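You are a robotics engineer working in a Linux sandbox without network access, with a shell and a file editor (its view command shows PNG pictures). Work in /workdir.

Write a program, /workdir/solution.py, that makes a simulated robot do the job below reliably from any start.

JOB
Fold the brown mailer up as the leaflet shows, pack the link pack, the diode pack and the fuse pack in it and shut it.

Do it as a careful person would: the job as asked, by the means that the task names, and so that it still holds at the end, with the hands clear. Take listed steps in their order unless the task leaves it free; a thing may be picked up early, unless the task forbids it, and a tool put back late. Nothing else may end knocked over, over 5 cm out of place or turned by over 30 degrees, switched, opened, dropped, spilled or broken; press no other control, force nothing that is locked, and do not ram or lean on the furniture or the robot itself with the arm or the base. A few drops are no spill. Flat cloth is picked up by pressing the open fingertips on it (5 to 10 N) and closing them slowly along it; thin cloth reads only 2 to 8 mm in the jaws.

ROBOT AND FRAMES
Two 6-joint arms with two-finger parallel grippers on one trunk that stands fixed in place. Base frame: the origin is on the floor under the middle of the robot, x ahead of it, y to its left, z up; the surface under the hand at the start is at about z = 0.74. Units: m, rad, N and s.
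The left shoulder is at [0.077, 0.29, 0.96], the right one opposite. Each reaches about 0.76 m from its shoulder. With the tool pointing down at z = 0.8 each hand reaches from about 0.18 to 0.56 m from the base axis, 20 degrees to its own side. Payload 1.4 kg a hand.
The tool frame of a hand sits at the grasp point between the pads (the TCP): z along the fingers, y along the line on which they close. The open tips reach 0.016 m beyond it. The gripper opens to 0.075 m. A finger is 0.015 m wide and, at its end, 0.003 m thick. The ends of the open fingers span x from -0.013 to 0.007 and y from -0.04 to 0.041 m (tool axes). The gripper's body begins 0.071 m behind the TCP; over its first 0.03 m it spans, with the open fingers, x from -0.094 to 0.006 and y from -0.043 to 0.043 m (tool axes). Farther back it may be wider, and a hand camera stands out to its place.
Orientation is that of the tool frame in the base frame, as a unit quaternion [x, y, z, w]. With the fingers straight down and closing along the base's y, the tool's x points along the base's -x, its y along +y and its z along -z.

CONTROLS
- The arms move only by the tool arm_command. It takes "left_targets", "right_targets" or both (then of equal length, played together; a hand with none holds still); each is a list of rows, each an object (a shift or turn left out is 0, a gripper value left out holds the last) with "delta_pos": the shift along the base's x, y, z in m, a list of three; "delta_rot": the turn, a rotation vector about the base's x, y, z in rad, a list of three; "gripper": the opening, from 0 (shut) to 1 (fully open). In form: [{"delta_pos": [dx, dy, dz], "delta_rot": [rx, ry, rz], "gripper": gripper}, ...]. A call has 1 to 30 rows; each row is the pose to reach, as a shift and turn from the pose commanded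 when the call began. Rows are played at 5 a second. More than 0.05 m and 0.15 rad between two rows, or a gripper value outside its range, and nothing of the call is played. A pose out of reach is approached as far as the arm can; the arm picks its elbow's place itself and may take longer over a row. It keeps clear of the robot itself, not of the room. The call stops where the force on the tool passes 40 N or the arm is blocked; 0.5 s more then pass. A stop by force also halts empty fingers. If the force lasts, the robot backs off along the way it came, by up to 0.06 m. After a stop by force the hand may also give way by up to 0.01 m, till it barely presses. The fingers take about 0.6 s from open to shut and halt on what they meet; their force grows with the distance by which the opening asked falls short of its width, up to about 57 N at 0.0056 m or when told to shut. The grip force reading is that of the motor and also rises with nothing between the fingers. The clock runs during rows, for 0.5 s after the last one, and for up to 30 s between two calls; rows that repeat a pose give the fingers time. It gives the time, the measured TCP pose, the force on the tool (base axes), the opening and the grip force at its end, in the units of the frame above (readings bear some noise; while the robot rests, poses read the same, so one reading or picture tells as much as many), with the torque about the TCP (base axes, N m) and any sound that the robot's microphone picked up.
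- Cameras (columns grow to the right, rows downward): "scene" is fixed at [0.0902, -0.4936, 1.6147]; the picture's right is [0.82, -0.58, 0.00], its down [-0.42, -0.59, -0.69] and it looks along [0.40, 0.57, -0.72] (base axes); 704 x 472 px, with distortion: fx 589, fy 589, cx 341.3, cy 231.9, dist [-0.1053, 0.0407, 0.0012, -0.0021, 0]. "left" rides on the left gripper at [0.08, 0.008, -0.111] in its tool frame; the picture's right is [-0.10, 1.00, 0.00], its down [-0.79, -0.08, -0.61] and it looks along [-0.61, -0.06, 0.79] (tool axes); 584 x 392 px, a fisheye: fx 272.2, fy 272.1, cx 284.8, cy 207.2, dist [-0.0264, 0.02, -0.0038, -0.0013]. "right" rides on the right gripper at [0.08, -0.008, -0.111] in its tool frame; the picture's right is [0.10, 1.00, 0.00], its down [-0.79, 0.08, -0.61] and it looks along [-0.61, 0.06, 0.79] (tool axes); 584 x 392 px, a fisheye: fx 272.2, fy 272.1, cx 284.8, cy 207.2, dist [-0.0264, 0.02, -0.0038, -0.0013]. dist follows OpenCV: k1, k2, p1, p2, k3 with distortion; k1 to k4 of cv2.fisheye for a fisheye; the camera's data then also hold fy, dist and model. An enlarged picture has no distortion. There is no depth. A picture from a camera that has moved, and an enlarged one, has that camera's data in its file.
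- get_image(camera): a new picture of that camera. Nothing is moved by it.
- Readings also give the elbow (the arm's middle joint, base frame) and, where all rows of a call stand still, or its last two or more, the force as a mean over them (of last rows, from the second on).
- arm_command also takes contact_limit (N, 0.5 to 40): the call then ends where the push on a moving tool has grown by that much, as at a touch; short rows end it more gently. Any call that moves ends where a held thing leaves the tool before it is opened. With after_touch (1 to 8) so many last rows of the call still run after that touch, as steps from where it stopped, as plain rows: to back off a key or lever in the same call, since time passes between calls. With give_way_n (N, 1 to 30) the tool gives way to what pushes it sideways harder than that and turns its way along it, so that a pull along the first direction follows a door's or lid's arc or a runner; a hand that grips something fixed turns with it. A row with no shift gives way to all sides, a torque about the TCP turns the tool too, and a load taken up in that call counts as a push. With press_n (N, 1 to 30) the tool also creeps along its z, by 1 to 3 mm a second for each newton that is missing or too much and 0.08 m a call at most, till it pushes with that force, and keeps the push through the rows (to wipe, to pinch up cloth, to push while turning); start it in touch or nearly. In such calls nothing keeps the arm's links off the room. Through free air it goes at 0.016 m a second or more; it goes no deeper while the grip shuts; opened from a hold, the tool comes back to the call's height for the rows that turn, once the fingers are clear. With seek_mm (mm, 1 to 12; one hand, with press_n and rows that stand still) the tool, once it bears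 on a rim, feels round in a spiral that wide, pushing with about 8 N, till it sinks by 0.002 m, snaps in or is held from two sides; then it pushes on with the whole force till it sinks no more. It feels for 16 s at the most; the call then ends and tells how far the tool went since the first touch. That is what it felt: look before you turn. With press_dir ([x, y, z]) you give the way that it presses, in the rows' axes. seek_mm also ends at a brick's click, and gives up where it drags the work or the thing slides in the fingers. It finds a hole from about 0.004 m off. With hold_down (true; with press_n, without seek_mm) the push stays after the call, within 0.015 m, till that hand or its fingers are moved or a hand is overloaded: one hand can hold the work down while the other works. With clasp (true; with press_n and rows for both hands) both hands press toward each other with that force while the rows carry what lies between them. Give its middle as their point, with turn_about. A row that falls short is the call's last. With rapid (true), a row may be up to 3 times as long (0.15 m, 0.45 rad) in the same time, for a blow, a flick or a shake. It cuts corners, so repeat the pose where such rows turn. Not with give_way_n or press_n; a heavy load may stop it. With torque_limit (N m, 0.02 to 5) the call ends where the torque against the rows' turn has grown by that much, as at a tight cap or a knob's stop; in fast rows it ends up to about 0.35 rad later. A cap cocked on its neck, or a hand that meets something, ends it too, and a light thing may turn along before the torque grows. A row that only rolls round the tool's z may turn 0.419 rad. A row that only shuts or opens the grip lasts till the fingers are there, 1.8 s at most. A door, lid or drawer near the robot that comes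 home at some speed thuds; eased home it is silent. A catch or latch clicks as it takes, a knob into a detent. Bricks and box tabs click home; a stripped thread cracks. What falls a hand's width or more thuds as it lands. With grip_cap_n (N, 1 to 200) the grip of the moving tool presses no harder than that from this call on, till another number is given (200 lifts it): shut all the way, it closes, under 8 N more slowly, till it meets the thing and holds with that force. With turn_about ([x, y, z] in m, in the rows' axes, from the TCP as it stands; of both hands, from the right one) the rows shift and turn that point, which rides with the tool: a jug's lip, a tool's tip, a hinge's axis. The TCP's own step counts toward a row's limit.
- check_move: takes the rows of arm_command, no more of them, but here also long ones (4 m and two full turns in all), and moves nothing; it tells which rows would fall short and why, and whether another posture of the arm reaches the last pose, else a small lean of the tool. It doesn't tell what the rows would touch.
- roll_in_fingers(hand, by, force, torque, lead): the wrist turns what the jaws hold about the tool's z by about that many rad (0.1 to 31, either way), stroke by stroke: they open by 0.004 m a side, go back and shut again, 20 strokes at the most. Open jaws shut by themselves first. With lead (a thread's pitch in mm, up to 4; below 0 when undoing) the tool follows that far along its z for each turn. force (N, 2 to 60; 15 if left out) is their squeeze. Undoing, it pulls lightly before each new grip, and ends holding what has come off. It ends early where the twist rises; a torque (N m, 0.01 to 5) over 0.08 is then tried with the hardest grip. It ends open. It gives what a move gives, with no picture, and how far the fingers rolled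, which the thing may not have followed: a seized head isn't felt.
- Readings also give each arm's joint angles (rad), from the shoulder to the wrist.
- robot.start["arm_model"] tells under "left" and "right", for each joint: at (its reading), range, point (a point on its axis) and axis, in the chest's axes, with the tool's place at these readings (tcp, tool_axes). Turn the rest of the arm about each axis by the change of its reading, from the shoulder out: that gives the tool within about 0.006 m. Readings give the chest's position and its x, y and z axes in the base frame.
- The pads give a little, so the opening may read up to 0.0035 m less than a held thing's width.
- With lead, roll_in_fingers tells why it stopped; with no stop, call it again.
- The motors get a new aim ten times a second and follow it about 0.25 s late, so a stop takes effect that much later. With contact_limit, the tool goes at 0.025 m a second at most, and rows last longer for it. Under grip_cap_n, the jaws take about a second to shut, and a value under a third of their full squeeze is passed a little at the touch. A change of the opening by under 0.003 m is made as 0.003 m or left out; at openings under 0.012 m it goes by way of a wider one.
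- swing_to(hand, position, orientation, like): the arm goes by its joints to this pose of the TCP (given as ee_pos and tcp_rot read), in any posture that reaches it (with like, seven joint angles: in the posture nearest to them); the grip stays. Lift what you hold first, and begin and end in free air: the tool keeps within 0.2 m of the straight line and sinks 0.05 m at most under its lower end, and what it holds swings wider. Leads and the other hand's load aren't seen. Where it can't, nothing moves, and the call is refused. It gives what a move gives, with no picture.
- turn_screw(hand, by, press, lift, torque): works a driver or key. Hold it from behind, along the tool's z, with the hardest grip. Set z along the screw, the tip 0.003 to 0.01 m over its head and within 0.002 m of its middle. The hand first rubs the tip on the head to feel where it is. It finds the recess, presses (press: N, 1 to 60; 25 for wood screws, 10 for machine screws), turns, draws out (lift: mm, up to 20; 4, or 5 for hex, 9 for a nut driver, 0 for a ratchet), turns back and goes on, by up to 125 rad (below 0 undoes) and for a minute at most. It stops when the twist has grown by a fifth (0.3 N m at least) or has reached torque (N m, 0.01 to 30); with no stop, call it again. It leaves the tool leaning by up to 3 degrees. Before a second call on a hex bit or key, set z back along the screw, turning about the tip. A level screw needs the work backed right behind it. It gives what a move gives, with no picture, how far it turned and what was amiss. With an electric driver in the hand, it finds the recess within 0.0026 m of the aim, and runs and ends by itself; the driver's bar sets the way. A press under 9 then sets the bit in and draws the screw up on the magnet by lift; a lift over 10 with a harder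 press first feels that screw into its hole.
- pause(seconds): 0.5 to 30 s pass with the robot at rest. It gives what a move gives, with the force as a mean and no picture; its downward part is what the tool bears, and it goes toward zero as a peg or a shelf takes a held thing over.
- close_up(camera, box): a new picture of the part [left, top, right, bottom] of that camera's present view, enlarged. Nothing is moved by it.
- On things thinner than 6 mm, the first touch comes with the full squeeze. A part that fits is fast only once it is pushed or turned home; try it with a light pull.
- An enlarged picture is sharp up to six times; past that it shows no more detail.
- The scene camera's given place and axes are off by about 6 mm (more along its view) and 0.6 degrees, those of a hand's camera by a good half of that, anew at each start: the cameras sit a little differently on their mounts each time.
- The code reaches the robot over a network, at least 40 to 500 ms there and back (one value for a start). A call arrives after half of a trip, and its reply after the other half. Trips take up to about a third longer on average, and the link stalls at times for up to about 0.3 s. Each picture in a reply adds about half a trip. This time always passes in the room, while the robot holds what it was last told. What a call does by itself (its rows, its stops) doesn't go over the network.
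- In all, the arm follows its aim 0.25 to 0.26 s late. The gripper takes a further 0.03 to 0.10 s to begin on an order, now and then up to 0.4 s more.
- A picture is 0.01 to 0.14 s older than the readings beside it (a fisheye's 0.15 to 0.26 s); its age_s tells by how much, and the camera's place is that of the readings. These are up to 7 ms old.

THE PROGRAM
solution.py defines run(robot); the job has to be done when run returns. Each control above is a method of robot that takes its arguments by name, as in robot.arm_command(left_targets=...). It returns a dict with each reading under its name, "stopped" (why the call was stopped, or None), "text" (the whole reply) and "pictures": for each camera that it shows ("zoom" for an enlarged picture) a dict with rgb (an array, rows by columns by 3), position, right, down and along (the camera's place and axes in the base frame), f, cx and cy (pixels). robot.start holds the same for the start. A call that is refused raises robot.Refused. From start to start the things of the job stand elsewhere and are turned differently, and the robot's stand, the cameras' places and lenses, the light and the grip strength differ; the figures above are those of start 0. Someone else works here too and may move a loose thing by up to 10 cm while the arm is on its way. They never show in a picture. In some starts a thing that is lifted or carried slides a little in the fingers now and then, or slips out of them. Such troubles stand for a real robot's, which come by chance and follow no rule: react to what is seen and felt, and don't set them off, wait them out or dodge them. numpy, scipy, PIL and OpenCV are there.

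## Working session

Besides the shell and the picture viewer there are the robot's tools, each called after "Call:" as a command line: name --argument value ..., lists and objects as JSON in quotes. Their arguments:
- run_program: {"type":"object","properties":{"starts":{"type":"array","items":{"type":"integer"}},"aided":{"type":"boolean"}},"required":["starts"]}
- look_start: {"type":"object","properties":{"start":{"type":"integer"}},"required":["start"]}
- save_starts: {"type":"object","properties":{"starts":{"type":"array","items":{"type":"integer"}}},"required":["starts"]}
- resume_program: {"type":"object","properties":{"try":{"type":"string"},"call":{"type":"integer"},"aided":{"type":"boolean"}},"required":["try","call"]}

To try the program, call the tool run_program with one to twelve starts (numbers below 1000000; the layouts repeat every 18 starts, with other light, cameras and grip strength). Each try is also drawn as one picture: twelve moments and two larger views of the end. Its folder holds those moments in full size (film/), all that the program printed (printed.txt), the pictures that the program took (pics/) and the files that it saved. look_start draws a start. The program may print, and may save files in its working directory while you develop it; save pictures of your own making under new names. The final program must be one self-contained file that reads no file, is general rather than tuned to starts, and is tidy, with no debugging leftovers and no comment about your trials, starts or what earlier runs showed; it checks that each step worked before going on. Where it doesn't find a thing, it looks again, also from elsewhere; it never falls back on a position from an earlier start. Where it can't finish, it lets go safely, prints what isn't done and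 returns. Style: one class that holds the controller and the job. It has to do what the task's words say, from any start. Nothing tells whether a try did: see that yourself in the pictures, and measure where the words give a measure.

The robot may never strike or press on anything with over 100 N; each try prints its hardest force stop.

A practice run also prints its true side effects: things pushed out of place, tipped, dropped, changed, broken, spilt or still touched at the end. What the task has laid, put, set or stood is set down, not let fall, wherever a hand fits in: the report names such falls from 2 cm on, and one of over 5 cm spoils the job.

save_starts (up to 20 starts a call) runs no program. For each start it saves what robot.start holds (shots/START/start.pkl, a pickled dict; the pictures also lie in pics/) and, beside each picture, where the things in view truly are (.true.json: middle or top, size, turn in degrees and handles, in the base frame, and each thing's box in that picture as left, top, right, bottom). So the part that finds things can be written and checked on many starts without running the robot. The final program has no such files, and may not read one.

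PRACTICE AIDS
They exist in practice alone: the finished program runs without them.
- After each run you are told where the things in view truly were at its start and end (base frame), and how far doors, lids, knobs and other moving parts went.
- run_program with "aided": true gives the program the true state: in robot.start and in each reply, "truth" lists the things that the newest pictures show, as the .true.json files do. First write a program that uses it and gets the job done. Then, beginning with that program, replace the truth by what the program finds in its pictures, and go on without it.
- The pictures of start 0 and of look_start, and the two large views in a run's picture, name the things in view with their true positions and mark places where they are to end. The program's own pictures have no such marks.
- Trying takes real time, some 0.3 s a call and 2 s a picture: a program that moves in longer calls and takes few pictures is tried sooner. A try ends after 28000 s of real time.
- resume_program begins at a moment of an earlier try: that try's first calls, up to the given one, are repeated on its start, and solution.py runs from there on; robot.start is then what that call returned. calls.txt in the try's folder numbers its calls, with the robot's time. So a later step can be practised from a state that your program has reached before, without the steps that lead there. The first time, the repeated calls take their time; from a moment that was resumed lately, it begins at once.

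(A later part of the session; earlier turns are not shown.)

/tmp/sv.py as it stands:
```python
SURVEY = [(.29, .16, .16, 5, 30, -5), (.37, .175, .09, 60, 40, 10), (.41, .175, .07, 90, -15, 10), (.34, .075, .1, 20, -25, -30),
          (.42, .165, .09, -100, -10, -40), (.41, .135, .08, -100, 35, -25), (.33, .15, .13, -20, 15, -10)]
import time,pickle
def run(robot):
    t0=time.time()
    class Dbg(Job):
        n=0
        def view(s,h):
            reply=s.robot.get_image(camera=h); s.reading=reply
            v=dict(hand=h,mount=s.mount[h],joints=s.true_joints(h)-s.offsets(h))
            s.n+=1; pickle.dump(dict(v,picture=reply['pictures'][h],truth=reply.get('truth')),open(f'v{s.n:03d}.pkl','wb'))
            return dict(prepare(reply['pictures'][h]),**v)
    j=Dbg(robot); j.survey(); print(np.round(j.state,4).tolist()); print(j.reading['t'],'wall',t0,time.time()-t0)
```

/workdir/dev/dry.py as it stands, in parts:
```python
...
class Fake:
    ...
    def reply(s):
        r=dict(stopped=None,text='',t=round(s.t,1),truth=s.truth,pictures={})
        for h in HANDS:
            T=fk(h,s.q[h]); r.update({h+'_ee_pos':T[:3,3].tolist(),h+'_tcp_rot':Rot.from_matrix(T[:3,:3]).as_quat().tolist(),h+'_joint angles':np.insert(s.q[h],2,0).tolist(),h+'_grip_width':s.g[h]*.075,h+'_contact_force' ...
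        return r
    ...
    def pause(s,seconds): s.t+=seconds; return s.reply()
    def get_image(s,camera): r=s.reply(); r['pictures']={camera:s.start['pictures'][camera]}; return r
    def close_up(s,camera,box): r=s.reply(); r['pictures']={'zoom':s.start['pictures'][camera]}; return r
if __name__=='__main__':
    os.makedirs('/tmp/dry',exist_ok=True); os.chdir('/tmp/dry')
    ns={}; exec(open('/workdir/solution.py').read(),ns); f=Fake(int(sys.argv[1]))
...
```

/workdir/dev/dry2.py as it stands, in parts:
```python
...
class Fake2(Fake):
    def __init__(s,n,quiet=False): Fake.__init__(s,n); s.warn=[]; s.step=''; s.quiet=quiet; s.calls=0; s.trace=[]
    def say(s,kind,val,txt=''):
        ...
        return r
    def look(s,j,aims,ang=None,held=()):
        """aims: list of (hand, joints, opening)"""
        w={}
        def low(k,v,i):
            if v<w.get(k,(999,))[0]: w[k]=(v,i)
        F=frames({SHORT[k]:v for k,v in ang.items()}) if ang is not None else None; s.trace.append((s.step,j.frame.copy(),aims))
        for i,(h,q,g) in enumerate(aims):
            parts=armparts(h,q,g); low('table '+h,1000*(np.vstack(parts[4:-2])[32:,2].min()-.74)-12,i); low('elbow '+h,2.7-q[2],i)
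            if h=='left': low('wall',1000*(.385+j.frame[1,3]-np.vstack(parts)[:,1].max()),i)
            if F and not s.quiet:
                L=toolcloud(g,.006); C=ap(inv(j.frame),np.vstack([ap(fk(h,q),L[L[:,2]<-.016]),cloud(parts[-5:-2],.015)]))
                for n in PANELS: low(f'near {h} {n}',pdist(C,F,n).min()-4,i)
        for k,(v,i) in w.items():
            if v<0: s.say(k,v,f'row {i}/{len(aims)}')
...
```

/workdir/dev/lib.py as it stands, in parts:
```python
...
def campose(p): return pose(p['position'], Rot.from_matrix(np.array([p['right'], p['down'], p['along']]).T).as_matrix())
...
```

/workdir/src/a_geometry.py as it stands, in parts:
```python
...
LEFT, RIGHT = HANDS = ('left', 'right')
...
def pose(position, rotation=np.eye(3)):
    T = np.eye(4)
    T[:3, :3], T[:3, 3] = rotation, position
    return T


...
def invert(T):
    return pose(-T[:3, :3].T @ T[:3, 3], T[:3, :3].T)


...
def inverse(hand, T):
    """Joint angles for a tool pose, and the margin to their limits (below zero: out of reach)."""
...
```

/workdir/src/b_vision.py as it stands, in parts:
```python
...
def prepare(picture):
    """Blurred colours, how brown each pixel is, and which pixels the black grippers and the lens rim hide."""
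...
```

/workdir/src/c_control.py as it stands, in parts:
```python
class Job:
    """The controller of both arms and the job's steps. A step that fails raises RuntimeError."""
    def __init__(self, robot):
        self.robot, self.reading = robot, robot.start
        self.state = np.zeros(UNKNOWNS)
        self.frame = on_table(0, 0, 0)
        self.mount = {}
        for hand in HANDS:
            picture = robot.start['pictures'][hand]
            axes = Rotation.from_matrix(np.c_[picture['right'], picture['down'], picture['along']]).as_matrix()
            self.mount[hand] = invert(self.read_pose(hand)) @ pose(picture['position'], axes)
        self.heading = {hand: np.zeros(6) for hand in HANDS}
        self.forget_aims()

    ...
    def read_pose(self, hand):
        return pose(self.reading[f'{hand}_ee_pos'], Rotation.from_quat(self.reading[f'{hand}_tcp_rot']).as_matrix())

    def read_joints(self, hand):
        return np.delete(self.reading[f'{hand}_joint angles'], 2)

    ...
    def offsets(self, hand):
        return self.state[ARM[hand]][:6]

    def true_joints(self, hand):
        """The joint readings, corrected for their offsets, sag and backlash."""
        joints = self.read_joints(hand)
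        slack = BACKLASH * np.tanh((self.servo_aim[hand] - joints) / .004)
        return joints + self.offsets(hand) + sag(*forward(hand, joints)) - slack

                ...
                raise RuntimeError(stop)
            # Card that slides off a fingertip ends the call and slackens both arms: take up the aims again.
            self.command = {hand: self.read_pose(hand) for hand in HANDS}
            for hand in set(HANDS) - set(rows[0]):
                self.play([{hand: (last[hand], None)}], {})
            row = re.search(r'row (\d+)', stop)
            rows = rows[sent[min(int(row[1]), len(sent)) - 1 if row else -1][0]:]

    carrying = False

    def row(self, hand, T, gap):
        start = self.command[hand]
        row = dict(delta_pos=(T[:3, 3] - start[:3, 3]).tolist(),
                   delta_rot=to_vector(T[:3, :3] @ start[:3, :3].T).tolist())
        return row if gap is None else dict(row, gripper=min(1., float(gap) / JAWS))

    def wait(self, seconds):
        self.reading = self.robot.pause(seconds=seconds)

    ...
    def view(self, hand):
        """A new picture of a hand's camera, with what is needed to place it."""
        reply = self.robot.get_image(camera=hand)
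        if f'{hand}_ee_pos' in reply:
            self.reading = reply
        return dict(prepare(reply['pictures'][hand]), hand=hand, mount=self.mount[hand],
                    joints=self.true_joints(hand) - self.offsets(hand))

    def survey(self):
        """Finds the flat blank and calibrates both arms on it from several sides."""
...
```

Call:
run_program --starts '[1,2,5,8,9,12,15,17]' --aided true

```text
start 1: the program crashed; ended at 2 s after 2 calls; force stops 0; side effects: none; picture: runs/053_start1/film.png
truly, at the start (base frame, m): brown mailer middle [0.272, -0.003, 0.741], turned -69.0 degrees; link pack middle [0.581, -0.307, 0.748], turned -126.0 degrees; brown mailer inside top [0.276, -0.001, 0.743], turned -69.0 degrees; diode pack middle [0.511, -0.189, 0.748], turned 24.0 degrees; fuse pack middle [0.488, 0.261, 0.748], turned 121.0 degrees; brown mailer left back ear middle [0.31, 0.145, 0.741], turned to 0.0 degrees (shut 90.0, open 0.0); brown mailer left outer wall middle [0.224, 0.124, 0.741], turned to -0.0 degrees (shut 90.0, open 0.0); brown mailer left lid wing middle [0.396, 0.168, 0.741], turned to 0.0 degrees (shut 90.0, open 0.0); brown mailer left wall top middle [0.212, 0.158, 0.741], turned to 0.0 degrees (shut 90.0, open 0.0); brown mailer back wall middle [0.356, 0.029, 0.741], turned to -0.0 degrees (shut 90.0, open 0.0); brown mailer left inner wall middle [0.199, 0.191, 0.741], turned to 0.0 degrees (shut 90.0, open 0.0); brown mailer lid middle [0.437, 0.06, 0.741], turned to -0.0 degrees (shut 90.0, open 0.0); brown mailer right outer wall middle [0.32, -0.13, 0.741], turned to -0.0 degrees (shut 90.0, open 0.0); brown mailer right wall top middle [0.333, -0.164, 0.741], turned to 0.0 degrees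 (shut 90.0, open 0.0); brown mailer right inner wall middle [0.345, -0.197, 0.741], turned to 0.0 degrees (shut 90.0, open 0.0); brown mailer right front ear middle [0.234, -0.151, 0.741], turned to -0.0 degrees (shut 90.0, open 0.0)
truly, at the end (base frame, m): brown mailer middle [0.272, -0.003, 0.741], turned -69.0 degrees; link pack middle [0.581, -0.307, 0.748], turned -126.0 degrees; brown mailer inside top [0.276, -0.001, 0.743], turned -69.0 degrees; diode pack middle [0.511, -0.189, 0.748], turned 24.0 degrees; fuse pack middle [0.488, 0.261, 0.748], turned 121.0 degrees; brown mailer right outer wall middle [0.32, -0.13, 0.741], turned to -0.0 degrees (shut 90.0, open 0.0); brown mailer right front ear middle [0.234, -0.151, 0.741], turned to -0.0 degrees (shut 90.0, open 0.0); brown mailer right wall top middle [0.333, -0.164, 0.741], turned to 0.0 degrees (shut 90.0, open 0.0); brown mailer left back ear middle [0.31, 0.145, 0.741], turned to 0.0 degrees (shut 90.0, open 0.0); brown mailer left inner wall middle [0.199, 0.191, 0.741], turned to 0.0 degrees (shut 90.0, open 0.0); brown mailer left wall top middle [0.212, 0.158, 0.741], turned to 0.0 degrees (shut 90.0, open 0.0); brown mailer right inner wall middle [0.345, -0.197, 0.741], turned to 0.0 degrees (shut 90.0, open 0.0); brown mailer left outer wall middle [0.224, 0.124, 0.741], turned to -0.0 degrees (shut 90.0, open 0.0); brown mailer left lid wing middle [0.396, 0.168, 0.741], turned to 0.0 degrees (shut 90.0, open 0.0); brown mailer right back ear middle [0.398, -0.089, 0.741], turned to 0.0 degrees (shut 90.0, open 0.0); brown mailer front wall middle [0.189, -0.034, 0.741], turned to 0.0 degrees (shut 90.0, open 0.0)
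truly, parts that move: brown mailer left back ear turns from 90 (shut) to 0 (open) degrees: 0 at the start, 0 to 0 on the way, 0 at the end; brown mailer left outer wall turns from 90 (shut) to 0 (open) degrees: -0 at the start, -0 to -0 on the way, -0 at the end; brown mailer left lid wing turns from 90 (shut) to 0 (open) degrees: 0 at the start, 0 to 0 on the way, 0 at the end; brown mailer left wall top turns from 90 (shut) to 0 (open) degrees: 0 at the start, 0 to 0 on the way, 0 at the end; brown mailer back wall turns from 90 (shut) to 0 (open) degrees: -0 at the start, -0 to -0 on the way, -0 at the end; brown mailer left inner wall turns from 90 (shut) to 0 (open) degrees: 0 at the start, 0 to 0 on the way, 0 at the end; brown mailer lid turns from 90 (shut) to 0 (open) degrees: -0 at the start, -0 to -0 on the way, -0 at the end; brown mailer right outer wall turns from 90 (shut) to 0 (open) degrees: -0 at the start, -0 to -0 on the way, -0 at the end
Traceback (most recent call last):
  File "solution.py", line 630, in run
    j=Dbg(robot); j.survey(); print(np.round(j.state,4).tolist()); print(j.reading['t'],'wall',t0,time.time()-t0)
                  ~~~~~~~~^^
  File "solution.py", line 607, in survey
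    views += [self.view(hand) for hand in HANDS]
              ~~~~~~~~~^^^^^^
  File "solution.py", line 627, in view
    v=dict(hand=h,mount=s.mount[h],joints=s.true_joints(h)-s.offsets(h))
                                          ~~~~~~~~~~~~~^^^
  File "solution.py", line 475, in true_joints
    joints = self.read_joints(hand)
  File "solution.py", line 465, in read_joints
    return np.delete(self.reading[f'{hand}_joint angles'], 2)
                     ~~~~~~~~~~~~^^^^^^^^^^^^^^^^^^^^^^^^
KeyError: 'left_joint angles'

start 2: the program crashed; ended at 3 s after 2 calls; force stops 0; side effects: none; picture: runs/053_start2/film.png
truly, at the start (base frame, m): brown mailer middle [0.419, 0.091, 0.741], turned -120.0 degrees; link pack middle [0.435, -0.182, 0.748], turned 157.0 degrees; brown mailer inside top [0.422, 0.089, 0.743], turned -120.0 degrees; diode pack middle [0.638, -0.166, 0.748], turned 0.0 degrees; fuse pack middle [0.706, 0.369, 0.748], turned -11.0 degrees; brown mailer front wall middle [0.342, 0.134, 0.741], turned to 0.0 degrees (shut 90.0, open 0.0); brown mailer left front ear middle [0.404, 0.243, 0.741], turned to -0.0 degrees (shut 90.0, open 0.0); brown mailer left outer wall middle [0.486, 0.209, 0.741], turned to -0.0 degrees (shut 90.0, open 0.0); two-stud strip middle [0.36, -0.355, 0.745], turned -5.0 degrees; brown mailer left wall top middle [0.504, 0.24, 0.741], turned to 0.0 degrees (shut 90.0, open 0.0); brown mailer right front ear middle [0.281, 0.025, 0.741], turned to -0.0 degrees (shut 90.0, open 0.0); beige fuse middle [0.415, -0.665, 0.745], turned -2.0 degrees; brown mailer back wall middle [0.496, 0.047, 0.741], turned to -0.0 degrees (shut 90.0, open 0.0); orange riser middle [0.45, -0.35, 0.745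], turned -86.0 degrees; brown mailer left inner wall middle [0.521, 0.271, 0.741], turned to 0.0 degrees (shut 90.0, open 0.0); brown mailer right outer wall middle [0.352, -0.028, 0.741], turned to -0.0 degrees (shut 90.0, open 0.0)
truly, at the end (base frame, m): brown mailer middle [0.419, 0.091, 0.741], turned -120.0 degrees; link pack middle [0.435, -0.182, 0.748], turned 157.0 degrees; brown mailer inside top [0.422, 0.089, 0.743], turned -120.0 degrees; diode pack middle [0.638, -0.166, 0.748], turned 0.0 degrees; fuse pack middle [0.706, 0.369, 0.748], turned -11.0 degrees; brown mailer right inner wall middle [0.317, -0.09, 0.741], turned to 0.0 degrees (shut 90.0, open 0.0); brown mailer front wall middle [0.342, 0.134, 0.741], turned to 0.0 degrees (shut 90.0, open 0.0); brown mailer right wall top middle [0.334, -0.059, 0.741], turned to 0.0 degrees (shut 90.0, open 0.0); brown mailer left front ear middle [0.404, 0.243, 0.741], turned to -0.0 degrees (shut 90.0, open 0.0); brown mailer right outer wall middle [0.352, -0.028, 0.741], turned to -0.0 degrees (shut 90.0, open 0.0); brown mailer right front ear middle [0.281, 0.025, 0.741], turned to -0.0 degrees (shut 90.0, open 0.0); brown mailer right back ear middle [0.433, -0.061, 0.741], turned to 0.0 degrees (shut 90.0, open 0.0); four-stud strip middle [0.38, -0.25, 0.745], turned -3.0 degrees; brown mailer left outer wall middle [0.486, 0.209, 0.741], turned to -0.0 degrees (shut 90.0, open 0.0); brown mailer left wall top middle [0.504, 0.24, 0.741], turned to 0.0 degrees (shut 90.0, open 0.0); three-stud strip middle [0.4, -0.3, 0.745], turned 1.0 degrees
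truly, parts that move: brown mailer front wall turns from 90 (shut) to 0 (open) degrees: 0 at the start, 0 to 0 on the way, 0 at the end; brown mailer left front ear turns from 90 (shut) to 0 (open) degrees: -0 at the start, -0 to -0 on the way, -0 at the end; brown mailer left outer wall turns from 90 (shut) to 0 (open) degrees: -0 at the start, -0 to -0 on the way, -0 at the end; brown mailer left wall top turns from 90 (shut) to 0 (open) degrees: 0 at the start, 0 to 0 on the way, 0 at the end; brown mailer right front ear turns from 90 (shut) to 0 (open) degrees: -0 at the start, -0 to -0 on the way, -0 at the end; brown mailer back wall turns from 90 (shut) to 0 (open) degrees: -0 at the start, -0 to -0 on the way, -0 at the end; brown mailer left inner wall turns from 90 (shut) to 0 (open) degrees: 0 at the start, 0 to 0 on the way, 0 at the end; brown mailer right outer wall turns from 90 (shut) to 0 (open) degrees: -0 at the start, -0 to -0 on the way, -0 at the end
Traceback (most recent call last):
  File "solution.py", line 630, in run
    j=Dbg(robot); j.survey(); print(np.round(j.state,4).tolist()); print(j.reading['t'],'wall',t0,time.time()-t0)
                  ~~~~~~~~^^
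  File "solution.py", line 607, in survey
    views += [self.view(hand) for hand in HANDS]
              ~~~~~~~~~^^^^^^
  File "solution.py", line 627, in view
    v=dict(hand=h,mount=s.mount[h],joints=s.true_joints(h)-s.offsets(h))
                                          ~~~~~~~~~~~~~^^^
  File "solution.py", line 475, in true_joints
    joints = self.read_joints(hand)
  File "solution.py", line 465, in read_joints
    return np.delete(self.reading[f'{hand}_joint angles'], 2)
                     ~~~~~~~~~~~~^^^^^^^^^^^^^^^^^^^^^^^^
KeyError: 'left_joint angles'

start 5: the program crashed; ended at 3 s after 2 calls; force stops 0; side effects: none; picture: runs/053_start5/film.png
truly, at the start (base frame, m): brown mailer middle [0.335, 0.168, 0.741], turned -119.0 degrees; link pack middle [0.397, -0.195, 0.748], turned 27.0 degrees; brown mailer inside top [0.338, 0.166, 0.743], turned -119.0 degrees; diode pack middle [0.577, -0.182, 0.748], turned 30.0 degrees; fuse pack middle [0.563, 0.372, 0.748], turned 45.0 degrees; brown mailer front wall middle [0.257, 0.211, 0.741], turned to 0.0 degrees (shut 90.0, open 0.0); brown mailer back wall middle [0.413, 0.125, 0.741], turned to -0.0 degrees (shut 90.0, open 0.0); brown mailer left outer wall middle [0.401, 0.287, 0.741], turned to -0.0 degrees (shut 90.0, open 0.0); brown mailer right inner wall middle [0.234, -0.013, 0.741], turned to 0.0 degrees (shut 90.0, open 0.0); brown mailer right wall top middle [0.251, 0.018, 0.741], turned to 0.0 degrees (shut 90.0, open 0.0); brown mailer left front ear middle [0.319, 0.32, 0.741], turned to -0.0 degrees (shut 90.0, open 0.0); brown mailer left back ear middle [0.472, 0.234, 0.741], turned to 0.0 degrees (shut 90.0, open 0.0); brown mailer right outer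 wall middle [0.269, 0.049, 0.741], turned to -0.0 degrees (shut 90.0, open 0.0); brown mailer left wall top middle [0.419, 0.318, 0.741], turned to 0.0 degrees (shut 90.0, open 0.0); brown mailer right back ear middle [0.351, 0.016, 0.741], turned to 0.0 degrees (shut 90.0, open 0.0); brown mailer right front ear middle [0.197, 0.102, 0.741], turned to -0.0 degrees (shut 90.0, open 0.0)
truly, at the end (base frame, m): brown mailer middle [0.335, 0.168, 0.741], turned -119.0 degrees; link pack middle [0.397, -0.195, 0.748], turned 27.0 degrees; brown mailer inside top [0.338, 0.166, 0.743], turned -119.0 degrees; diode pack middle [0.577, -0.182, 0.748], turned 30.0 degrees; fuse pack middle [0.563, 0.372, 0.748], turned 45.0 degrees; brown mailer front wall middle [0.257, 0.211, 0.741], turned to 0.0 degrees (shut 90.0, open 0.0); brown mailer right inner wall middle [0.234, -0.013, 0.741], turned to 0.0 degrees (shut 90.0, open 0.0); brown mailer left front ear middle [0.319, 0.32, 0.741], turned to -0.0 degrees (shut 90.0, open 0.0); brown mailer right front ear middle [0.197, 0.102, 0.741], turned to -0.0 degrees (shut 90.0, open 0.0); brown mailer right wall top middle [0.251, 0.018, 0.741], turned to 0.0 degrees (shut 90.0, open 0.0); four-stud strip middle [0.28, -0.25, 0.745], turned -3.0 degrees; brown mailer right back ear middle [0.351, 0.016, 0.741], turned to 0.0 degrees (shut 90.0, open 0.0); brown mailer left outer wall middle [0.401, 0.287, 0.741], turned to -0.0 degrees (shut 90.0, open 0.0); brown mailer back wall middle [0.413, 0.125, 0.741], turned to -0.0 degrees (shut 90.0, open 0.0); brown mailer right outer wall middle [0.269, 0.049, 0.741], turned to -0.0 degrees (shut 90.0, open 0.0); brown mailer right lid wing middle [0.433, -0.019, 0.741],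 turned to 0.0 degrees (shut 90.0, open 0.0)
truly, parts that move: brown mailer front wall turns from 90 (shut) to 0 (open) degrees: 0 at the start, 0 to 0 on the way, 0 at the end; brown mailer back wall turns from 90 (shut) to 0 (open) degrees: -0 at the start, -0 to -0 on the way, -0 at the end; brown mailer left outer wall turns from 90 (shut) to 0 (open) degrees: -0 at the start, -0 to -0 on the way, -0 at the end; brown mailer right inner wall turns from 90 (shut) to 0 (open) degrees: 0 at the start, 0 to 0 on the way, 0 at the end; brown mailer right wall top turns from 90 (shut) to 0 (open) degrees: 0 at the start, 0 to 0 on the way, 0 at the end; brown mailer left front ear turns from 90 (shut) to 0 (open) degrees: -0 at the start, -0 to -0 on the way, -0 at the end; brown mailer left back ear turns from 90 (shut) to 0 (open) degrees: 0 at the start, 0 to 0 on the way, 0 at the end; brown mailer right outer wall turns from 90 (shut) to 0 (open) degrees: -0 at the start, -0 to -0 on the way, -0 at the end
Traceback (most recent call last):
  File "solution.py", line 630, in run
    j=Dbg(robot); j.survey(); print(np.round(j.state,4).tolist()); print(j.reading['t'],'wall',t0,time.time()-t0)
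                  ~~~~~~~~^^
  File "solution.py", line 607, in survey
    views += [self.view(hand) for hand in HANDS]
              ~~~~~~~~~^^^^^^
  File "solution.py", line 627, in view
    v=dict(hand=h,mount=s.mount[h],joints=s.true_joints(h)-s.offsets(h))
                                          ~~~~~~~~~~~~~^^^
  File "solution.py", line 475, in true_joints
    joints = self.read_joints(hand)
  File "solution.py", line 465, in read_joints
    return np.delete(self.reading[f'{hand}_joint angles'], 2)
                     ~~~~~~~~~~~~^^^^^^^^^^^^^^^^^^^^^^^^
KeyError: 'left_joint angles'

start 8: the program crashed; ended at 3 s after 2 calls; force stops 0; side effects: none; picture: runs/053_start8/film.png
truly, at the start (base frame, m): brown mailer middle [0.271, 0.025, 0.741], turned -75.0 degrees; link pack middle [0.402, -0.242, 0.748], turned 46.0 degrees; brown mailer inside top [0.275, 0.026, 0.743], turned -75.0 degrees; diode pack middle [0.564, -0.249, 0.748], turned 40.0 degrees; fuse pack middle [0.508, 0.243, 0.748], turned 64.0 degrees; brown mailer left back ear middle [0.324, 0.168, 0.741], turned to 0.0 degrees (shut 90.0, open 0.0); brown mailer left outer wall middle [0.237, 0.157, 0.741], turned to -0.0 degrees (shut 90.0, open 0.0); brown mailer back wall middle [0.357, 0.048, 0.741], turned to -0.0 degrees (shut 90.0, open 0.0); two-stud strip middle [0.26, -0.455, 0.745], turned -5.0 degrees; orange riser middle [0.35, -0.45, 0.745], turned -86.0 degrees; brown mailer left wall top middle [0.228, 0.191, 0.741], turned to 0.0 degrees (shut 90.0, open 0.0); brown mailer left lid wing middle [0.413, 0.182, 0.741], turned to 0.0 degrees (shut 90.0, open 0.0); three-stud strip middle [0.3, -0.4, 0.745], turned 1.0 degrees; brown mailer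 left inner wall middle [0.219, 0.226, 0.741], turned to 0.0 degrees (shut 90.0, open 0.0); brown mailer lid middle [0.442, 0.07, 0.741], turned to -0.0 degrees (shut 90.0, open 0.0); brown mailer left front ear middle [0.155, 0.124, 0.741], turned to -0.0 degrees (shut 90.0, open 0.0)
truly, at the end (base frame, m): brown mailer middle [0.271, 0.025, 0.741], turned -75.0 degrees; link pack middle [0.402, -0.242, 0.748], turned 46.0 degrees; brown mailer inside top [0.275, 0.026, 0.743], turned -75.0 degrees; diode pack middle [0.564, -0.249, 0.748], turned 40.0 degrees; fuse pack middle [0.508, 0.243, 0.748], turned 64.0 degrees; brown mailer right outer wall middle [0.305, -0.106, 0.741], turned to -0.0 degrees (shut 90.0, open 0.0); brown mailer right wall top middle [0.315, -0.141, 0.741], turned to 0.0 degrees (shut 90.0, open 0.0); brown mailer right inner wall middle [0.323, -0.175, 0.741], turned to 0.0 degrees (shut 90.0, open 0.0); brown mailer right front ear middle [0.218, -0.118, 0.741], turned to -0.0 degrees (shut 90.0, open 0.0); brown mailer left back ear middle [0.324, 0.168, 0.741], turned to 0.0 degrees (shut 90.0, open 0.0); brown mailer left wall top middle [0.228, 0.191, 0.741], turned to 0.0 degrees (shut 90.0, open 0.0); brown mailer left outer wall middle [0.237, 0.157, 0.741], turned to -0.0 degrees (shut 90.0, open 0.0); brown mailer left inner wall middle [0.219, 0.226, 0.741], turned to 0.0 degrees (shut 90.0, open 0.0); brown mailer right back ear middle [0.387, -0.074, 0.741], turned to 0.0 degrees (shut 90.0, open 0.0); brown mailer left lid wing middle [0.413, 0.182, 0.741], turned to 0.0 degrees (shut 90.0, open 0.0); brown mailer front wall middle [0.185, 0.003, 0.741], turned to 0.0 degrees (shut 90.0, open 0.0)
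truly, parts that move: brown mailer left back ear turns from 90 (shut) to 0 (open) degrees: 0 at the start, 0 to 0 on the way, 0 at the end; brown mailer left outer wall turns from 90 (shut) to 0 (open) degrees: -0 at the start, -0 to -0 on the way, -0 at the end; brown mailer back wall turns from 90 (shut) to 0 (open) degrees: -0 at the start, -0 to -0 on the way, -0 at the end; brown mailer left wall top turns from 90 (shut) to 0 (open) degrees: 0 at the start, 0 to 0 on the way, 0 at the end; brown mailer left lid wing turns from 90 (shut) to 0 (open) degrees: 0 at the start, 0 to 0 on the way, 0 at the end; brown mailer left inner wall turns from 90 (shut) to 0 (open) degrees: 0 at the start, 0 to 0 on the way, 0 at the end; brown mailer lid turns from 90 (shut) to 0 (open) degrees: -0 at the start, -0 to -0 on the way, -0 at the end; brown mailer left front ear turns from 90 (shut) to 0 (open) degrees: -0 at the start, -0 to -0 on the way, -0 at the end
Traceback (most recent call last):
  File "solution.py", line 630, in run
    j=Dbg(robot); j.survey(); print(np.round(j.state,4).tolist()); print(j.reading['t'],'wall',t0,time.time()-t0)
                  ~~~~~~~~^^
  File "solution.py", line 607, in survey
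    views += [self.view(hand) for hand in HANDS]
              ~~~~~~~~~^^^^^^
  File "solution.py", line 627, in view
    v=dict(hand=h,mount=s.mount[h],joints=s.true_joints(h)-s.offsets(h))
                                          ~~~~~~~~~~~~~^^^
  File "solution.py", line 475, in true_joints
    joints = self.read_joints(hand)
  File "solution.py", line 465, in read_joints
    return np.delete(self.reading[f'{hand}_joint angles'], 2)
                     ~~~~~~~~~~~~^^^^^^^^^^^^^^^^^^^^^^^^
KeyError: 'left_joint angles'

start 9: the program crashed; ended at 4 s after 2 calls; force stops 0; side effects: none; picture: runs/053_start9/film.png
truly, at the start (base frame, m): brown mailer middle [0.305, -0.007, 0.741], turned -77.0 degrees; link pack middle [0.496, -0.179, 0.748], turned -75.0 degrees; brown mailer inside top [0.309, -0.006, 0.743], turned -77.0 degrees; diode pack middle [0.628, -0.31, 0.748], turned 2.0 degrees; fuse pack middle [0.57, 0.209, 0.748], turned 96.0 degrees; two-stud strip middle [0.31, -0.455, 0.745], turned -5.0 degrees; brown mailer left outer wall middle [0.275, 0.125, 0.741], turned to -0.0 degrees (shut 90.0, open 0.0); brown mailer left front ear middle [0.192, 0.095, 0.741], turned to -0.0 degrees (shut 90.0, open 0.0); brown mailer left wall top middle [0.266, 0.16, 0.741], turned to 0.0 degrees (shut 90.0, open 0.0); brown mailer front wall middle [0.219, -0.027, 0.741], turned to -0.0 degrees (shut 90.0, open 0.0); three-stud strip middle [0.35, -0.4, 0.745], turned 1.0 degrees; brown mailer left back ear middle [0.362, 0.135, 0.741], turned to 0.0 degrees (shut 90.0, open 0.0); brown mailer left inner wall middle [0.259, 0.195, 0.741], turned to 0.0 degrees (shut 90.0, open 0.0); orange riser middle [0.4, -0.45, 0.745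], turned -86.0 degrees; four-stud strip middle [0.33, -0.35, 0.745], turned -3.0 degrees; brown mailer back wall middle [0.392, 0.013, 0.741], turned to -0.0 degrees (shut 90.0, open 0.0)
truly, at the end (base frame, m): brown mailer middle [0.305, -0.007, 0.741], turned -77.0 degrees; link pack middle [0.496, -0.179, 0.748], turned -75.0 degrees; brown mailer inside top [0.309, -0.006, 0.743], turned -77.0 degrees; diode pack middle [0.628, -0.31, 0.748], turned 2.0 degrees; fuse pack middle [0.57, 0.209, 0.748], turned 96.0 degrees; brown mailer left inner wall middle [0.259, 0.195, 0.741], turned to 0.0 degrees (shut 90.0, open 0.0); brown mailer left wall top middle [0.266, 0.16, 0.741], turned to 0.0 degrees (shut 90.0, open 0.0); brown mailer right front ear middle [0.248, -0.149, 0.741], turned to -0.0 degrees (shut 90.0, open 0.0); brown mailer right outer wall middle [0.336, -0.14, 0.741], turned to -0.0 degrees (shut 90.0, open 0.0); brown mailer left outer wall middle [0.275, 0.125, 0.741], turned to -0.0 degrees (shut 90.0, open 0.0); brown mailer right wall top middle [0.344, -0.174, 0.741], turned to 0.0 degrees (shut 90.0, open 0.0); brown mailer front wall middle [0.219, -0.027, 0.741], turned to -0.0 degrees (shut 90.0, open 0.0); brown mailer left back ear middle [0.362, 0.135, 0.741], turned to 0.0 degrees (shut 90.0, open 0.0); brown mailer right inner wall middle [0.352, -0.209, 0.741], turned to 0.0 degrees (shut 90.0, open 0.0); brown mailer right back ear middle [0.419, -0.109, 0.741], turned to 0.0 degrees (shut 90.0, open 0.0); brown mailer left front ear middle [0.192, 0.095, 0.741], turned to -0.0 degrees (shut 90.0, open 0.0)
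truly, parts that move: brown mailer left outer wall turns from 90 (shut) to 0 (open) degrees: -0 at the start, -0 to -0 on the way, -0 at the end; brown mailer left front ear turns from 90 (shut) to 0 (open) degrees: -0 at the start, -0 to -0 on the way, -0 at the end; brown mailer left wall top turns from 90 (shut) to 0 (open) degrees: 0 at the start, 0 to 0 on the way, 0 at the end; brown mailer front wall turns from 90 (shut) to 0 (open) degrees: -0 at the start, -0 to -0 on the way, -0 at the end; brown mailer left back ear turns from 90 (shut) to 0 (open) degrees: 0 at the start, 0 to 0 on the way, 0 at the end; brown mailer left inner wall turns from 90 (shut) to 0 (open) degrees: 0 at the start, 0 to 0 on the way, 0 at the end; brown mailer back wall turns from 90 (shut) to 0 (open) degrees: -0 at the start, -0 to -0 on the way, -0 at the end; brown mailer right front ear turns from 90 (shut) to 0 (open) degrees: -0 at the start, -0 to -0 on the way, -0 at the end
Traceback (most recent call last):
  File "solution.py", line 630, in run
    j=Dbg(robot); j.survey(); print(np.round(j.state,4).tolist()); print(j.reading['t'],'wall',t0,time.time()-t0)
                  ~~~~~~~~^^
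  File "solution.py", line 607, in survey
    views += [self.view(hand) for hand in HANDS]
              ~~~~~~~~~^^^^^^
  File "solution.py", line 627, in view
    v=dict(hand=h,mount=s.mount[h],joints=s.true_joints(h)-s.offsets(h))
                                          ~~~~~~~~~~~~~^^^
  File "solution.py", line 475, in true_joints
    joints = self.read_joints(hand)
  File "solution.py", line 465, in read_joints
    return np.delete(self.reading[f'{hand}_joint angles'], 2)
                     ~~~~~~~~~~~~^^^^^^^^^^^^^^^^^^^^^^^^
KeyError: 'left_joint angles'

start 12: the program crashed; ended at 2 s after 2 calls; force stops 0; side effects: none; picture: runs/053_start12/film.png
truly, at the start (base frame, m): brown mailer middle [0.374, 0.098, 0.741], turned -86.0 degrees; link pack middle [0.336, -0.191, 0.748], turned 2.0 degrees; brown mailer inside top [0.378, 0.099, 0.743], turned -86.0 degrees; diode pack middle [0.528, -0.129, 0.748], turned -128.0 degrees; fuse pack middle [0.551, 0.324, 0.748], turned -122.0 degrees; brown mailer right front ear middle [0.294, -0.032, 0.741], turned to -0.0 degrees (shut 90.0, open 0.0); brown mailer right wall top middle [0.385, -0.073, 0.741], turned to 0.0 degrees (shut 90.0, open 0.0); brown mailer right inner wall middle [0.387, -0.108, 0.741], turned to 0.0 degrees (shut 90.0, open 0.0); brown mailer right outer wall middle [0.382, -0.037, 0.741], turned to -0.0 degrees (shut 90.0, open 0.0); brown mailer left outer wall middle [0.365, 0.234, 0.741], turned to -0.0 degrees (shut 90.0, open 0.0); brown mailer left front ear middle [0.278, 0.218, 0.741], turned to -0.0 degrees (shut 90.0, open 0.0); brown mailer left wall top middle [0.363, 0.27, 0.741], turned to 0.0 degrees (shut 90.0, open 0.0); brown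 mailer left inner wall middle [0.36, 0.305, 0.741], turned to 0.0 degrees (shut 90.0, open 0.0); brown mailer right back ear middle [0.469, -0.021, 0.741], turned to 0.0 degrees (shut 90.0, open 0.0); four-stud strip middle [0.33, -0.25, 0.745], turned -3.0 degrees; brown mailer front wall middle [0.285, 0.093, 0.741], turned to 0.0 degrees (shut 90.0, open 0.0)
truly, at the end (base frame, m): brown mailer middle [0.374, 0.098, 0.741], turned -86.0 degrees; link pack middle [0.336, -0.191, 0.748], turned 2.0 degrees; brown mailer inside top [0.378, 0.099, 0.743], turned -86.0 degrees; diode pack middle [0.528, -0.129, 0.748], turned -128.0 degrees; fuse pack middle [0.551, 0.324, 0.748], turned -122.0 degrees; brown mailer left front ear middle [0.278, 0.218, 0.741], turned to -0.0 degrees (shut 90.0, open 0.0); brown mailer left outer wall middle [0.365, 0.234, 0.741], turned to -0.0 degrees (shut 90.0, open 0.0); brown mailer right front ear middle [0.294, -0.032, 0.741], turned to -0.0 degrees (shut 90.0, open 0.0); brown mailer left wall top middle [0.363, 0.27, 0.741], turned to 0.0 degrees (shut 90.0, open 0.0); brown mailer front wall middle [0.285, 0.093, 0.741], turned to 0.0 degrees (shut 90.0, open 0.0); brown mailer right inner wall middle [0.387, -0.108, 0.741], turned to 0.0 degrees (shut 90.0, open 0.0); brown mailer left inner wall middle [0.36, 0.305, 0.741], turned to 0.0 degrees (shut 90.0, open 0.0); brown mailer right wall top middle [0.385, -0.073, 0.741], turned to 0.0 degrees (shut 90.0, open 0.0); brown mailer right outer wall middle [0.382, -0.037, 0.741], turned to -0.0 degrees (shut 90.0, open 0.0); four-stud strip middle [0.33, -0.25, 0.745], turned -3.0 degrees; brown mailer left back ear middle [0.453, 0.229, 0.741], turned to 0.0 degrees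 (shut 90.0, open 0.0)
truly, parts that move: brown mailer right front ear turns from 90 (shut) to 0 (open) degrees: -0 at the start, -0 to -0 on the way, -0 at the end; brown mailer right wall top turns from 90 (shut) to 0 (open) degrees: 0 at the start, 0 to 0 on the way, 0 at the end; brown mailer right inner wall turns from 90 (shut) to 0 (open) degrees: 0 at the start, 0 to 0 on the way, 0 at the end; brown mailer right outer wall turns from 90 (shut) to 0 (open) degrees: -0 at the start, -0 to -0 on the way, -0 at the end; brown mailer left outer wall turns from 90 (shut) to 0 (open) degrees: -0 at the start, -0 to -0 on the way, -0 at the end; brown mailer left front ear turns from 90 (shut) to 0 (open) degrees: -0 at the start, -0 to -0 on the way, -0 at the end; brown mailer left wall top turns from 90 (shut) to 0 (open) degrees: 0 at the start, 0 to 0 on the way, 0 at the end; brown mailer left inner wall turns from 90 (shut) to 0 (open) degrees: 0 at the start, 0 to 0 on the way, 0 at the end
Traceback (most recent call last):
  File "solution.py", line 630, in run
    j=Dbg(robot); j.survey(); print(np.round(j.state,4).tolist()); print(j.reading['t'],'wall',t0,time.time()-t0)
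                  ~~~~~~~~^^
  File "solution.py", line 607, in survey
    views += [self.view(hand) for hand in HANDS]
              ~~~~~~~~~^^^^^^
  File "solution.py", line 627, in view
    v=dict(hand=h,mount=s.mount[h],joints=s.true_joints(h)-s.offsets(h))
                                          ~~~~~~~~~~~~~^^^
  File "solution.py", line 475, in true_joints
    joints = self.read_joints(hand)
  File "solution.py", line 465, in read_joints
    return np.delete(self.reading[f'{hand}_joint angles'], 2)
                     ~~~~~~~~~~~~^^^^^^^^^^^^^^^^^^^^^^^^
KeyError: 'left_joint angles'

start 15: the program crashed; ended at 3 s after 2 calls; force stops 0; side effects: none; picture: runs/053_start15/film.png
truly, at the start (base frame, m): brown mailer middle [0.333, 0.048, 0.741], turned -81.0 degrees; link pack middle [0.463, -0.242, 0.748], turned 7.0 degrees; brown mailer inside top [0.337, 0.049, 0.743], turned -81.0 degrees; diode pack middle [0.559, -0.167, 0.748], turned -102.0 degrees; fuse pack middle [0.443, 0.308, 0.748], turned -17.0 degrees; brown mailer right outer wall middle [0.354, -0.086, 0.741], turned to -0.0 degrees (shut 90.0, open 0.0); brown mailer right front ear middle [0.266, -0.089, 0.741], turned to -0.0 degrees (shut 90.0, open 0.0); brown mailer right wall top middle [0.36, -0.122, 0.741], turned to 0.0 degrees (shut 90.0, open 0.0); brown mailer right inner wall middle [0.366, -0.156, 0.741], turned to 0.0 degrees (shut 90.0, open 0.0); brown mailer left outer wall middle [0.311, 0.182, 0.741], turned to -0.0 degrees (shut 90.0, open 0.0); brown mailer right back ear middle [0.439, -0.062, 0.741], turned to 0.0 degrees (shut 90.0, open 0.0); brown mailer front wall middle [0.245, 0.034, 0.741], turned to 0.0 degrees (shut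 90.0, open 0.0); brown mailer left wall top middle [0.306, 0.218, 0.741], turned to 0.0 degrees (shut 90.0, open 0.0); brown mailer left front ear middle [0.227, 0.158, 0.741], turned to -0.0 degrees (shut 90.0, open 0.0); brown mailer left back ear middle [0.4, 0.185, 0.741], turned to 0.0 degrees (shut 90.0, open 0.0); brown mailer left inner wall middle [0.3, 0.253, 0.741], turned to 0.0 degrees (shut 90.0, open 0.0)
truly, at the end (base frame, m): brown mailer middle [0.333, 0.048, 0.741], turned -81.0 degrees; link pack middle [0.463, -0.242, 0.748], turned 7.0 degrees; brown mailer inside top [0.337, 0.049, 0.743], turned -81.0 degrees; diode pack middle [0.559, -0.167, 0.748], turned -102.0 degrees; fuse pack middle [0.443, 0.308, 0.748], turned -17.0 degrees; brown mailer left wall top middle [0.306, 0.218, 0.741], turned to 0.0 degrees (shut 90.0, open 0.0); brown mailer left outer wall middle [0.311, 0.182, 0.741], turned to -0.0 degrees (shut 90.0, open 0.0); brown mailer left inner wall middle [0.3, 0.253, 0.741], turned to 0.0 degrees (shut 90.0, open 0.0); brown mailer right front ear middle [0.266, -0.089, 0.741], turned to -0.0 degrees (shut 90.0, open 0.0); brown mailer left front ear middle [0.227, 0.158, 0.741], turned to -0.0 degrees (shut 90.0, open 0.0); brown mailer right outer wall middle [0.354, -0.086, 0.741], turned to -0.0 degrees (shut 90.0, open 0.0); brown mailer right wall top middle [0.36, -0.122, 0.741], turned to 0.0 degrees (shut 90.0, open 0.0); brown mailer right inner wall middle [0.366, -0.156, 0.741], turned to 0.0 degrees (shut 90.0, open 0.0); brown mailer left back ear middle [0.4, 0.185, 0.741], turned to 0.0 degrees (shut 90.0, open 0.0); brown mailer front wall middle [0.245, 0.034, 0.741], turned to 0.0 degrees (shut 90.0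, open 0.0); brown mailer right back ear middle [0.439, -0.062, 0.741], turned to 0.0 degrees (shut 90.0, open 0.0)
truly, parts that move: brown mailer right outer wall turns from 90 (shut) to 0 (open) degrees: -0 at the start, -0 to -0 on the way, -0 at the end; brown mailer right front ear turns from 90 (shut) to 0 (open) degrees: -0 at the start, -0 to -0 on the way, -0 at the end; brown mailer right wall top turns from 90 (shut) to 0 (open) degrees: 0 at the start, 0 to 0 on the way, 0 at the end; brown mailer right inner wall turns from 90 (shut) to 0 (open) degrees: 0 at the start, 0 to 0 on the way, 0 at the end; brown mailer left outer wall turns from 90 (shut) to 0 (open) degrees: -0 at the start, -0 to -0 on the way, -0 at the end; brown mailer right back ear turns from 90 (shut) to 0 (open) degrees: 0 at the start, 0 to 0 on the way, 0 at the end; brown mailer front wall turns from 90 (shut) to 0 (open) degrees: 0 at the start, 0 to 0 on the way, 0 at the end; brown mailer left wall top turns from 90 (shut) to 0 (open) degrees: 0 at the start, 0 to 0 on the way, 0 at the end
Traceback (most recent call last):
  File "solution.py", line 630, in run
    j=Dbg(robot); j.survey(); print(np.round(j.state,4).tolist()); print(j.reading['t'],'wall',t0,time.time()-t0)
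                  ~~~~~~~~^^
  File "solution.py", line 607, in survey
    views += [self.view(hand) for hand in HANDS]
              ~~~~~~~~~^^^^^^
  File "solution.py", line 627, in view
    v=dict(hand=h,mount=s.mount[h],joints=s.true_joints(h)-s.offsets(h))
                                          ~~~~~~~~~~~~~^^^
  File "solution.py", line 475, in true_joints
    joints = self.read_joints(hand)
  File "solution.py", line 465, in read_joints
    return np.delete(self.reading[f'{hand}_joint angles'], 2)
                     ~~~~~~~~~~~~^^^^^^^^^^^^^^^^^^^^^^^^
KeyError: 'left_joint angles'

start 17: the program crashed; ended at 3 s after 2 calls; force stops 0; side effects: none; picture: runs/053_start17/film.png
truly, at the start (base frame, m): brown mailer middle [0.392, 0.054, 0.741], turned -126.0 degrees; link pack middle [0.3, -0.24, 0.748], turned -41.0 degrees; brown mailer inside top [0.395, 0.051, 0.743], turned -126.0 degrees; diode pack middle [0.494, -0.282, 0.748], turned 77.0 degrees; fuse pack middle [0.655, 0.283, 0.748], turned -61.0 degrees; brown mailer front wall middle [0.32, 0.106, 0.741], turned to 0.0 degrees (shut 90.0, open 0.0); brown mailer right inner wall middle [0.271, -0.114, 0.741], turned to 0.0 degrees (shut 90.0, open 0.0); brown mailer left front ear middle [0.394, 0.206, 0.741], turned to -0.0 degrees (shut 90.0, open 0.0); brown mailer right front ear middle [0.248, 0.003, 0.741], turned to -0.0 degrees (shut 90.0, open 0.0); brown mailer right wall top middle [0.292, -0.086, 0.741], turned to 0.0 degrees (shut 90.0, open 0.0); brown mailer right outer wall middle [0.313, -0.057, 0.741], turned to -0.0 degrees (shut 90.0, open 0.0); brown mailer right back ear middle [0.39, -0.099, 0.741], turned to 0.0 degrees (shut 90.0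, open 0.0); brown mailer left outer wall middle [0.471, 0.164, 0.741], turned to -0.0 degrees (shut 90.0, open 0.0); brown mailer back wall middle [0.464, 0.002, 0.741], turned to -0.0 degrees (shut 90.0, open 0.0); brown mailer left wall top middle [0.492, 0.193, 0.741], turned to 0.0 degrees (shut 90.0, open 0.0); brown mailer right lid wing middle [0.468, -0.144, 0.741], turned to 0.0 degrees (shut 90.0, open 0.0)
truly, at the end (base frame, m): brown mailer middle [0.392, 0.054, 0.741], turned -126.0 degrees; link pack middle [0.3, -0.24, 0.748], turned -41.0 degrees; brown mailer inside top [0.395, 0.051, 0.743], turned -126.0 degrees; diode pack middle [0.494, -0.282, 0.748], turned 77.0 degrees; fuse pack middle [0.655, 0.283, 0.748], turned -61.0 degrees; brown mailer right inner wall middle [0.271, -0.114, 0.741], turned to 0.0 degrees (shut 90.0, open 0.0); brown mailer right wall top middle [0.292, -0.086, 0.741], turned to 0.0 degrees (shut 90.0, open 0.0); brown mailer right outer wall middle [0.313, -0.057, 0.741], turned to -0.0 degrees (shut 90.0, open 0.0); brown mailer front wall middle [0.32, 0.106, 0.741], turned to 0.0 degrees (shut 90.0, open 0.0); brown mailer right back ear middle [0.39, -0.099, 0.741], turned to 0.0 degrees (shut 90.0, open 0.0); brown mailer left front ear middle [0.394, 0.206, 0.741], turned to -0.0 degrees (shut 90.0, open 0.0); brown mailer right front ear middle [0.248, 0.003, 0.741], turned to -0.0 degrees (shut 90.0, open 0.0); brown mailer right lid wing middle [0.468, -0.144, 0.741], turned to 0.0 degrees (shut 90.0, open 0.0); brown mailer left outer wall middle [0.471, 0.164, 0.741], turned to -0.0 degrees (shut 90.0, open 0.0); brown mailer left wall top middle [0.492, 0.193, 0.741], turned to 0.0 degrees (shut 90.0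, open 0.0); brown mailer back wall middle [0.464, 0.002, 0.741], turned to -0.0 degrees (shut 90.0, open 0.0)
truly, parts that move: brown mailer front wall turns from 90 (shut) to 0 (open) degrees: 0 at the start, 0 to 0 on the way, 0 at the end; brown mailer right inner wall turns from 90 (shut) to 0 (open) degrees: 0 at the start, 0 to 0 on the way, 0 at the end; brown mailer left front ear turns from 90 (shut) to 0 (open) degrees: -0 at the start, -0 to -0 on the way, -0 at the end; brown mailer right front ear turns from 90 (shut) to 0 (open) degrees: -0 at the start, -0 to -0 on the way, -0 at the end; brown mailer right wall top turns from 90 (shut) to 0 (open) degrees: 0 at the start, 0 to 0 on the way, 0 at the end; brown mailer right outer wall turns from 90 (shut) to 0 (open) degrees: -0 at the start, -0 to -0 on the way, -0 at the end; brown mailer right back ear turns from 90 (shut) to 0 (open) degrees: 0 at the start, 0 to 0 on the way, 0 at the end; brown mailer left outer wall turns from 90 (shut) to 0 (open) degrees: -0 at the start, -0 to -0 on the way, -0 at the end
Traceback (most recent call last):
  File "solution.py", line 630, in run
    j=Dbg(robot); j.survey(); print(np.round(j.state,4).tolist()); print(j.reading['t'],'wall',t0,time.time()-t0)
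                  ~~~~~~~~^^
  File "solution.py", line 607, in survey
    views += [self.view(hand) for hand in HANDS]
              ~~~~~~~~~^^^^^^
  File "solution.py", line 627, in view
    v=dict(hand=h,mount=s.mount[h],joints=s.true_joints(h)-s.offsets(h))
                                          ~~~~~~~~~~~~~^^^
  File "solution.py", line 475, in true_joints
    joints = self.read_joints(hand)
  File "solution.py", line 465, in read_joints
    return np.delete(self.reading[f'{hand}_joint angles'], 2)
                     ~~~~~~~~~~~~^^^^^^^^^^^^^^^^^^^^^^^^
KeyError: 'left_joint angles'
```

```bash
cd /workdir
python3 - <<'E'
import re
p='/workdir/src/c_control.py'; s=open(p).read()
s=s.replace('''        self.mount = {}
        for hand in HANDS:
            picture = robot.start['pictures'][hand]
            axes = Rotation.from_matrix(np.c_[picture['right'], picture['down'], picture['along']]).as_matrix()
            self.mount[hand] = invert(self.read_pose(hand)) @ pose(picture['position'], axes)
''','''        self.mount = {hand: invert(self.read_pose(hand)) @ read_camera(robot.start['pictures'][hand]) for hand in HANDS}
        self.carrying = False
''').replace('''    carrying = False

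''','')
s=s.replace('''    def true_joints(self, hand):
        """The joint readings, corrected for their offsets, sag and backlash."""
        joints = self.read_joints(hand)
''','''    def true_joints(self, hand, joints=None):
        """The joint readings, corrected for their offsets, sag and backlash."""
        joints = self.read_joints(hand) if joints is None else joints
''')
s=s.replace('''        reply = self.robot.get_image(camera=hand)
        if f'{hand}_ee_pos' in reply:
            self.reading = reply
        return dict(prepare(reply['pictures'][hand]), hand=hand, mount=self.mount[hand],
                    joints=self.true_joints(hand) - self.offsets(hand))
''','''        picture = self.robot.get_image(camera=hand)['pictures'][hand]
        joints = inverse(hand, read_camera(picture) @ invert(self.mount[hand]))[0]
        return dict(prepare(picture), hand=hand, mount=self.mount[hand],
                    joints=self.true_joints(hand, joints) - self.offsets(hand))
''')
open(p,'w').write(s)
p='/workdir/src/b_vision.py'; s=open(p).read()
s='''def read_camera(picture):
    """The camera's pose as the robot's readings give it."""
    axes = Rotation.from_matrix(np.c_[picture['right'], picture['down'], picture['along']])
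    return pose(picture['position'], axes.as_matrix())


'''+s
open(p,'w').write(s)
p='/workdir/dev/dry2.py'; s=open(p).read()
s=s.replace("    def look(s,j","""    def get_image(s,camera):
        p=s.start['pictures'][camera]; T=fk(camera,np.delete(s.first[camera+'_joint angles'],2)); C=fk(camera,s.q[camera])@inv(T)@campose(p)
        return dict(truth=s.truth,pictures={camera:dict(p,position=C[:3,3],right=C[:3,0],down=C[:3,1],along=C[:3,2])})
    def look(s,j""").replace("s.trace=[]","s.trace=[]; s.first=s.start")
open(p,'w').write(s)
p='/tmp/sv.py'; s=open(p).read()
s=s[:s.index('import time')]+'''import time,pickle
def run(robot):
    t0=time.time(); last={}
    class Link:
        def __getattr__(s,k): return getattr(robot,k)
        def get_image(s,camera): last.update(robot.get_image(camera=camera)); return last
    class Dbg(Job):
        n=0
        def view(s,h):
            v=Job.view(s,h); s.n+=1; d=v['joints']+s.offsets(h)-s.true_joints(h)
            pickle.dump(dict({k:v[k] for k in('hand','mount','joints')},picture=last['pictures'][h],truth=last.get('truth'),d=d),open(f'v{s.n:03d}.pkl','wb'))
            return v
    j=Dbg(Link())
    try: j.survey()
    except RuntimeError as e: print(e)
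    print(np.round(j.state[:3],4).tolist(),j.reading['t'],'wall',t0,time.time()-t0)
'''
open(p,'w').write(s)
E
cat src/a_geometry.py src/b_vision.py src/c_control.py /tmp/sv.py > solution.py; python3 dev/dry2.py 0 | tail -3
```

```text
the flat blank was not found
[0.0, 0.0, 0.0] 69.0 wall 1798204934.4262004 5.360282897949219
dry ok t 69 calls 21
```

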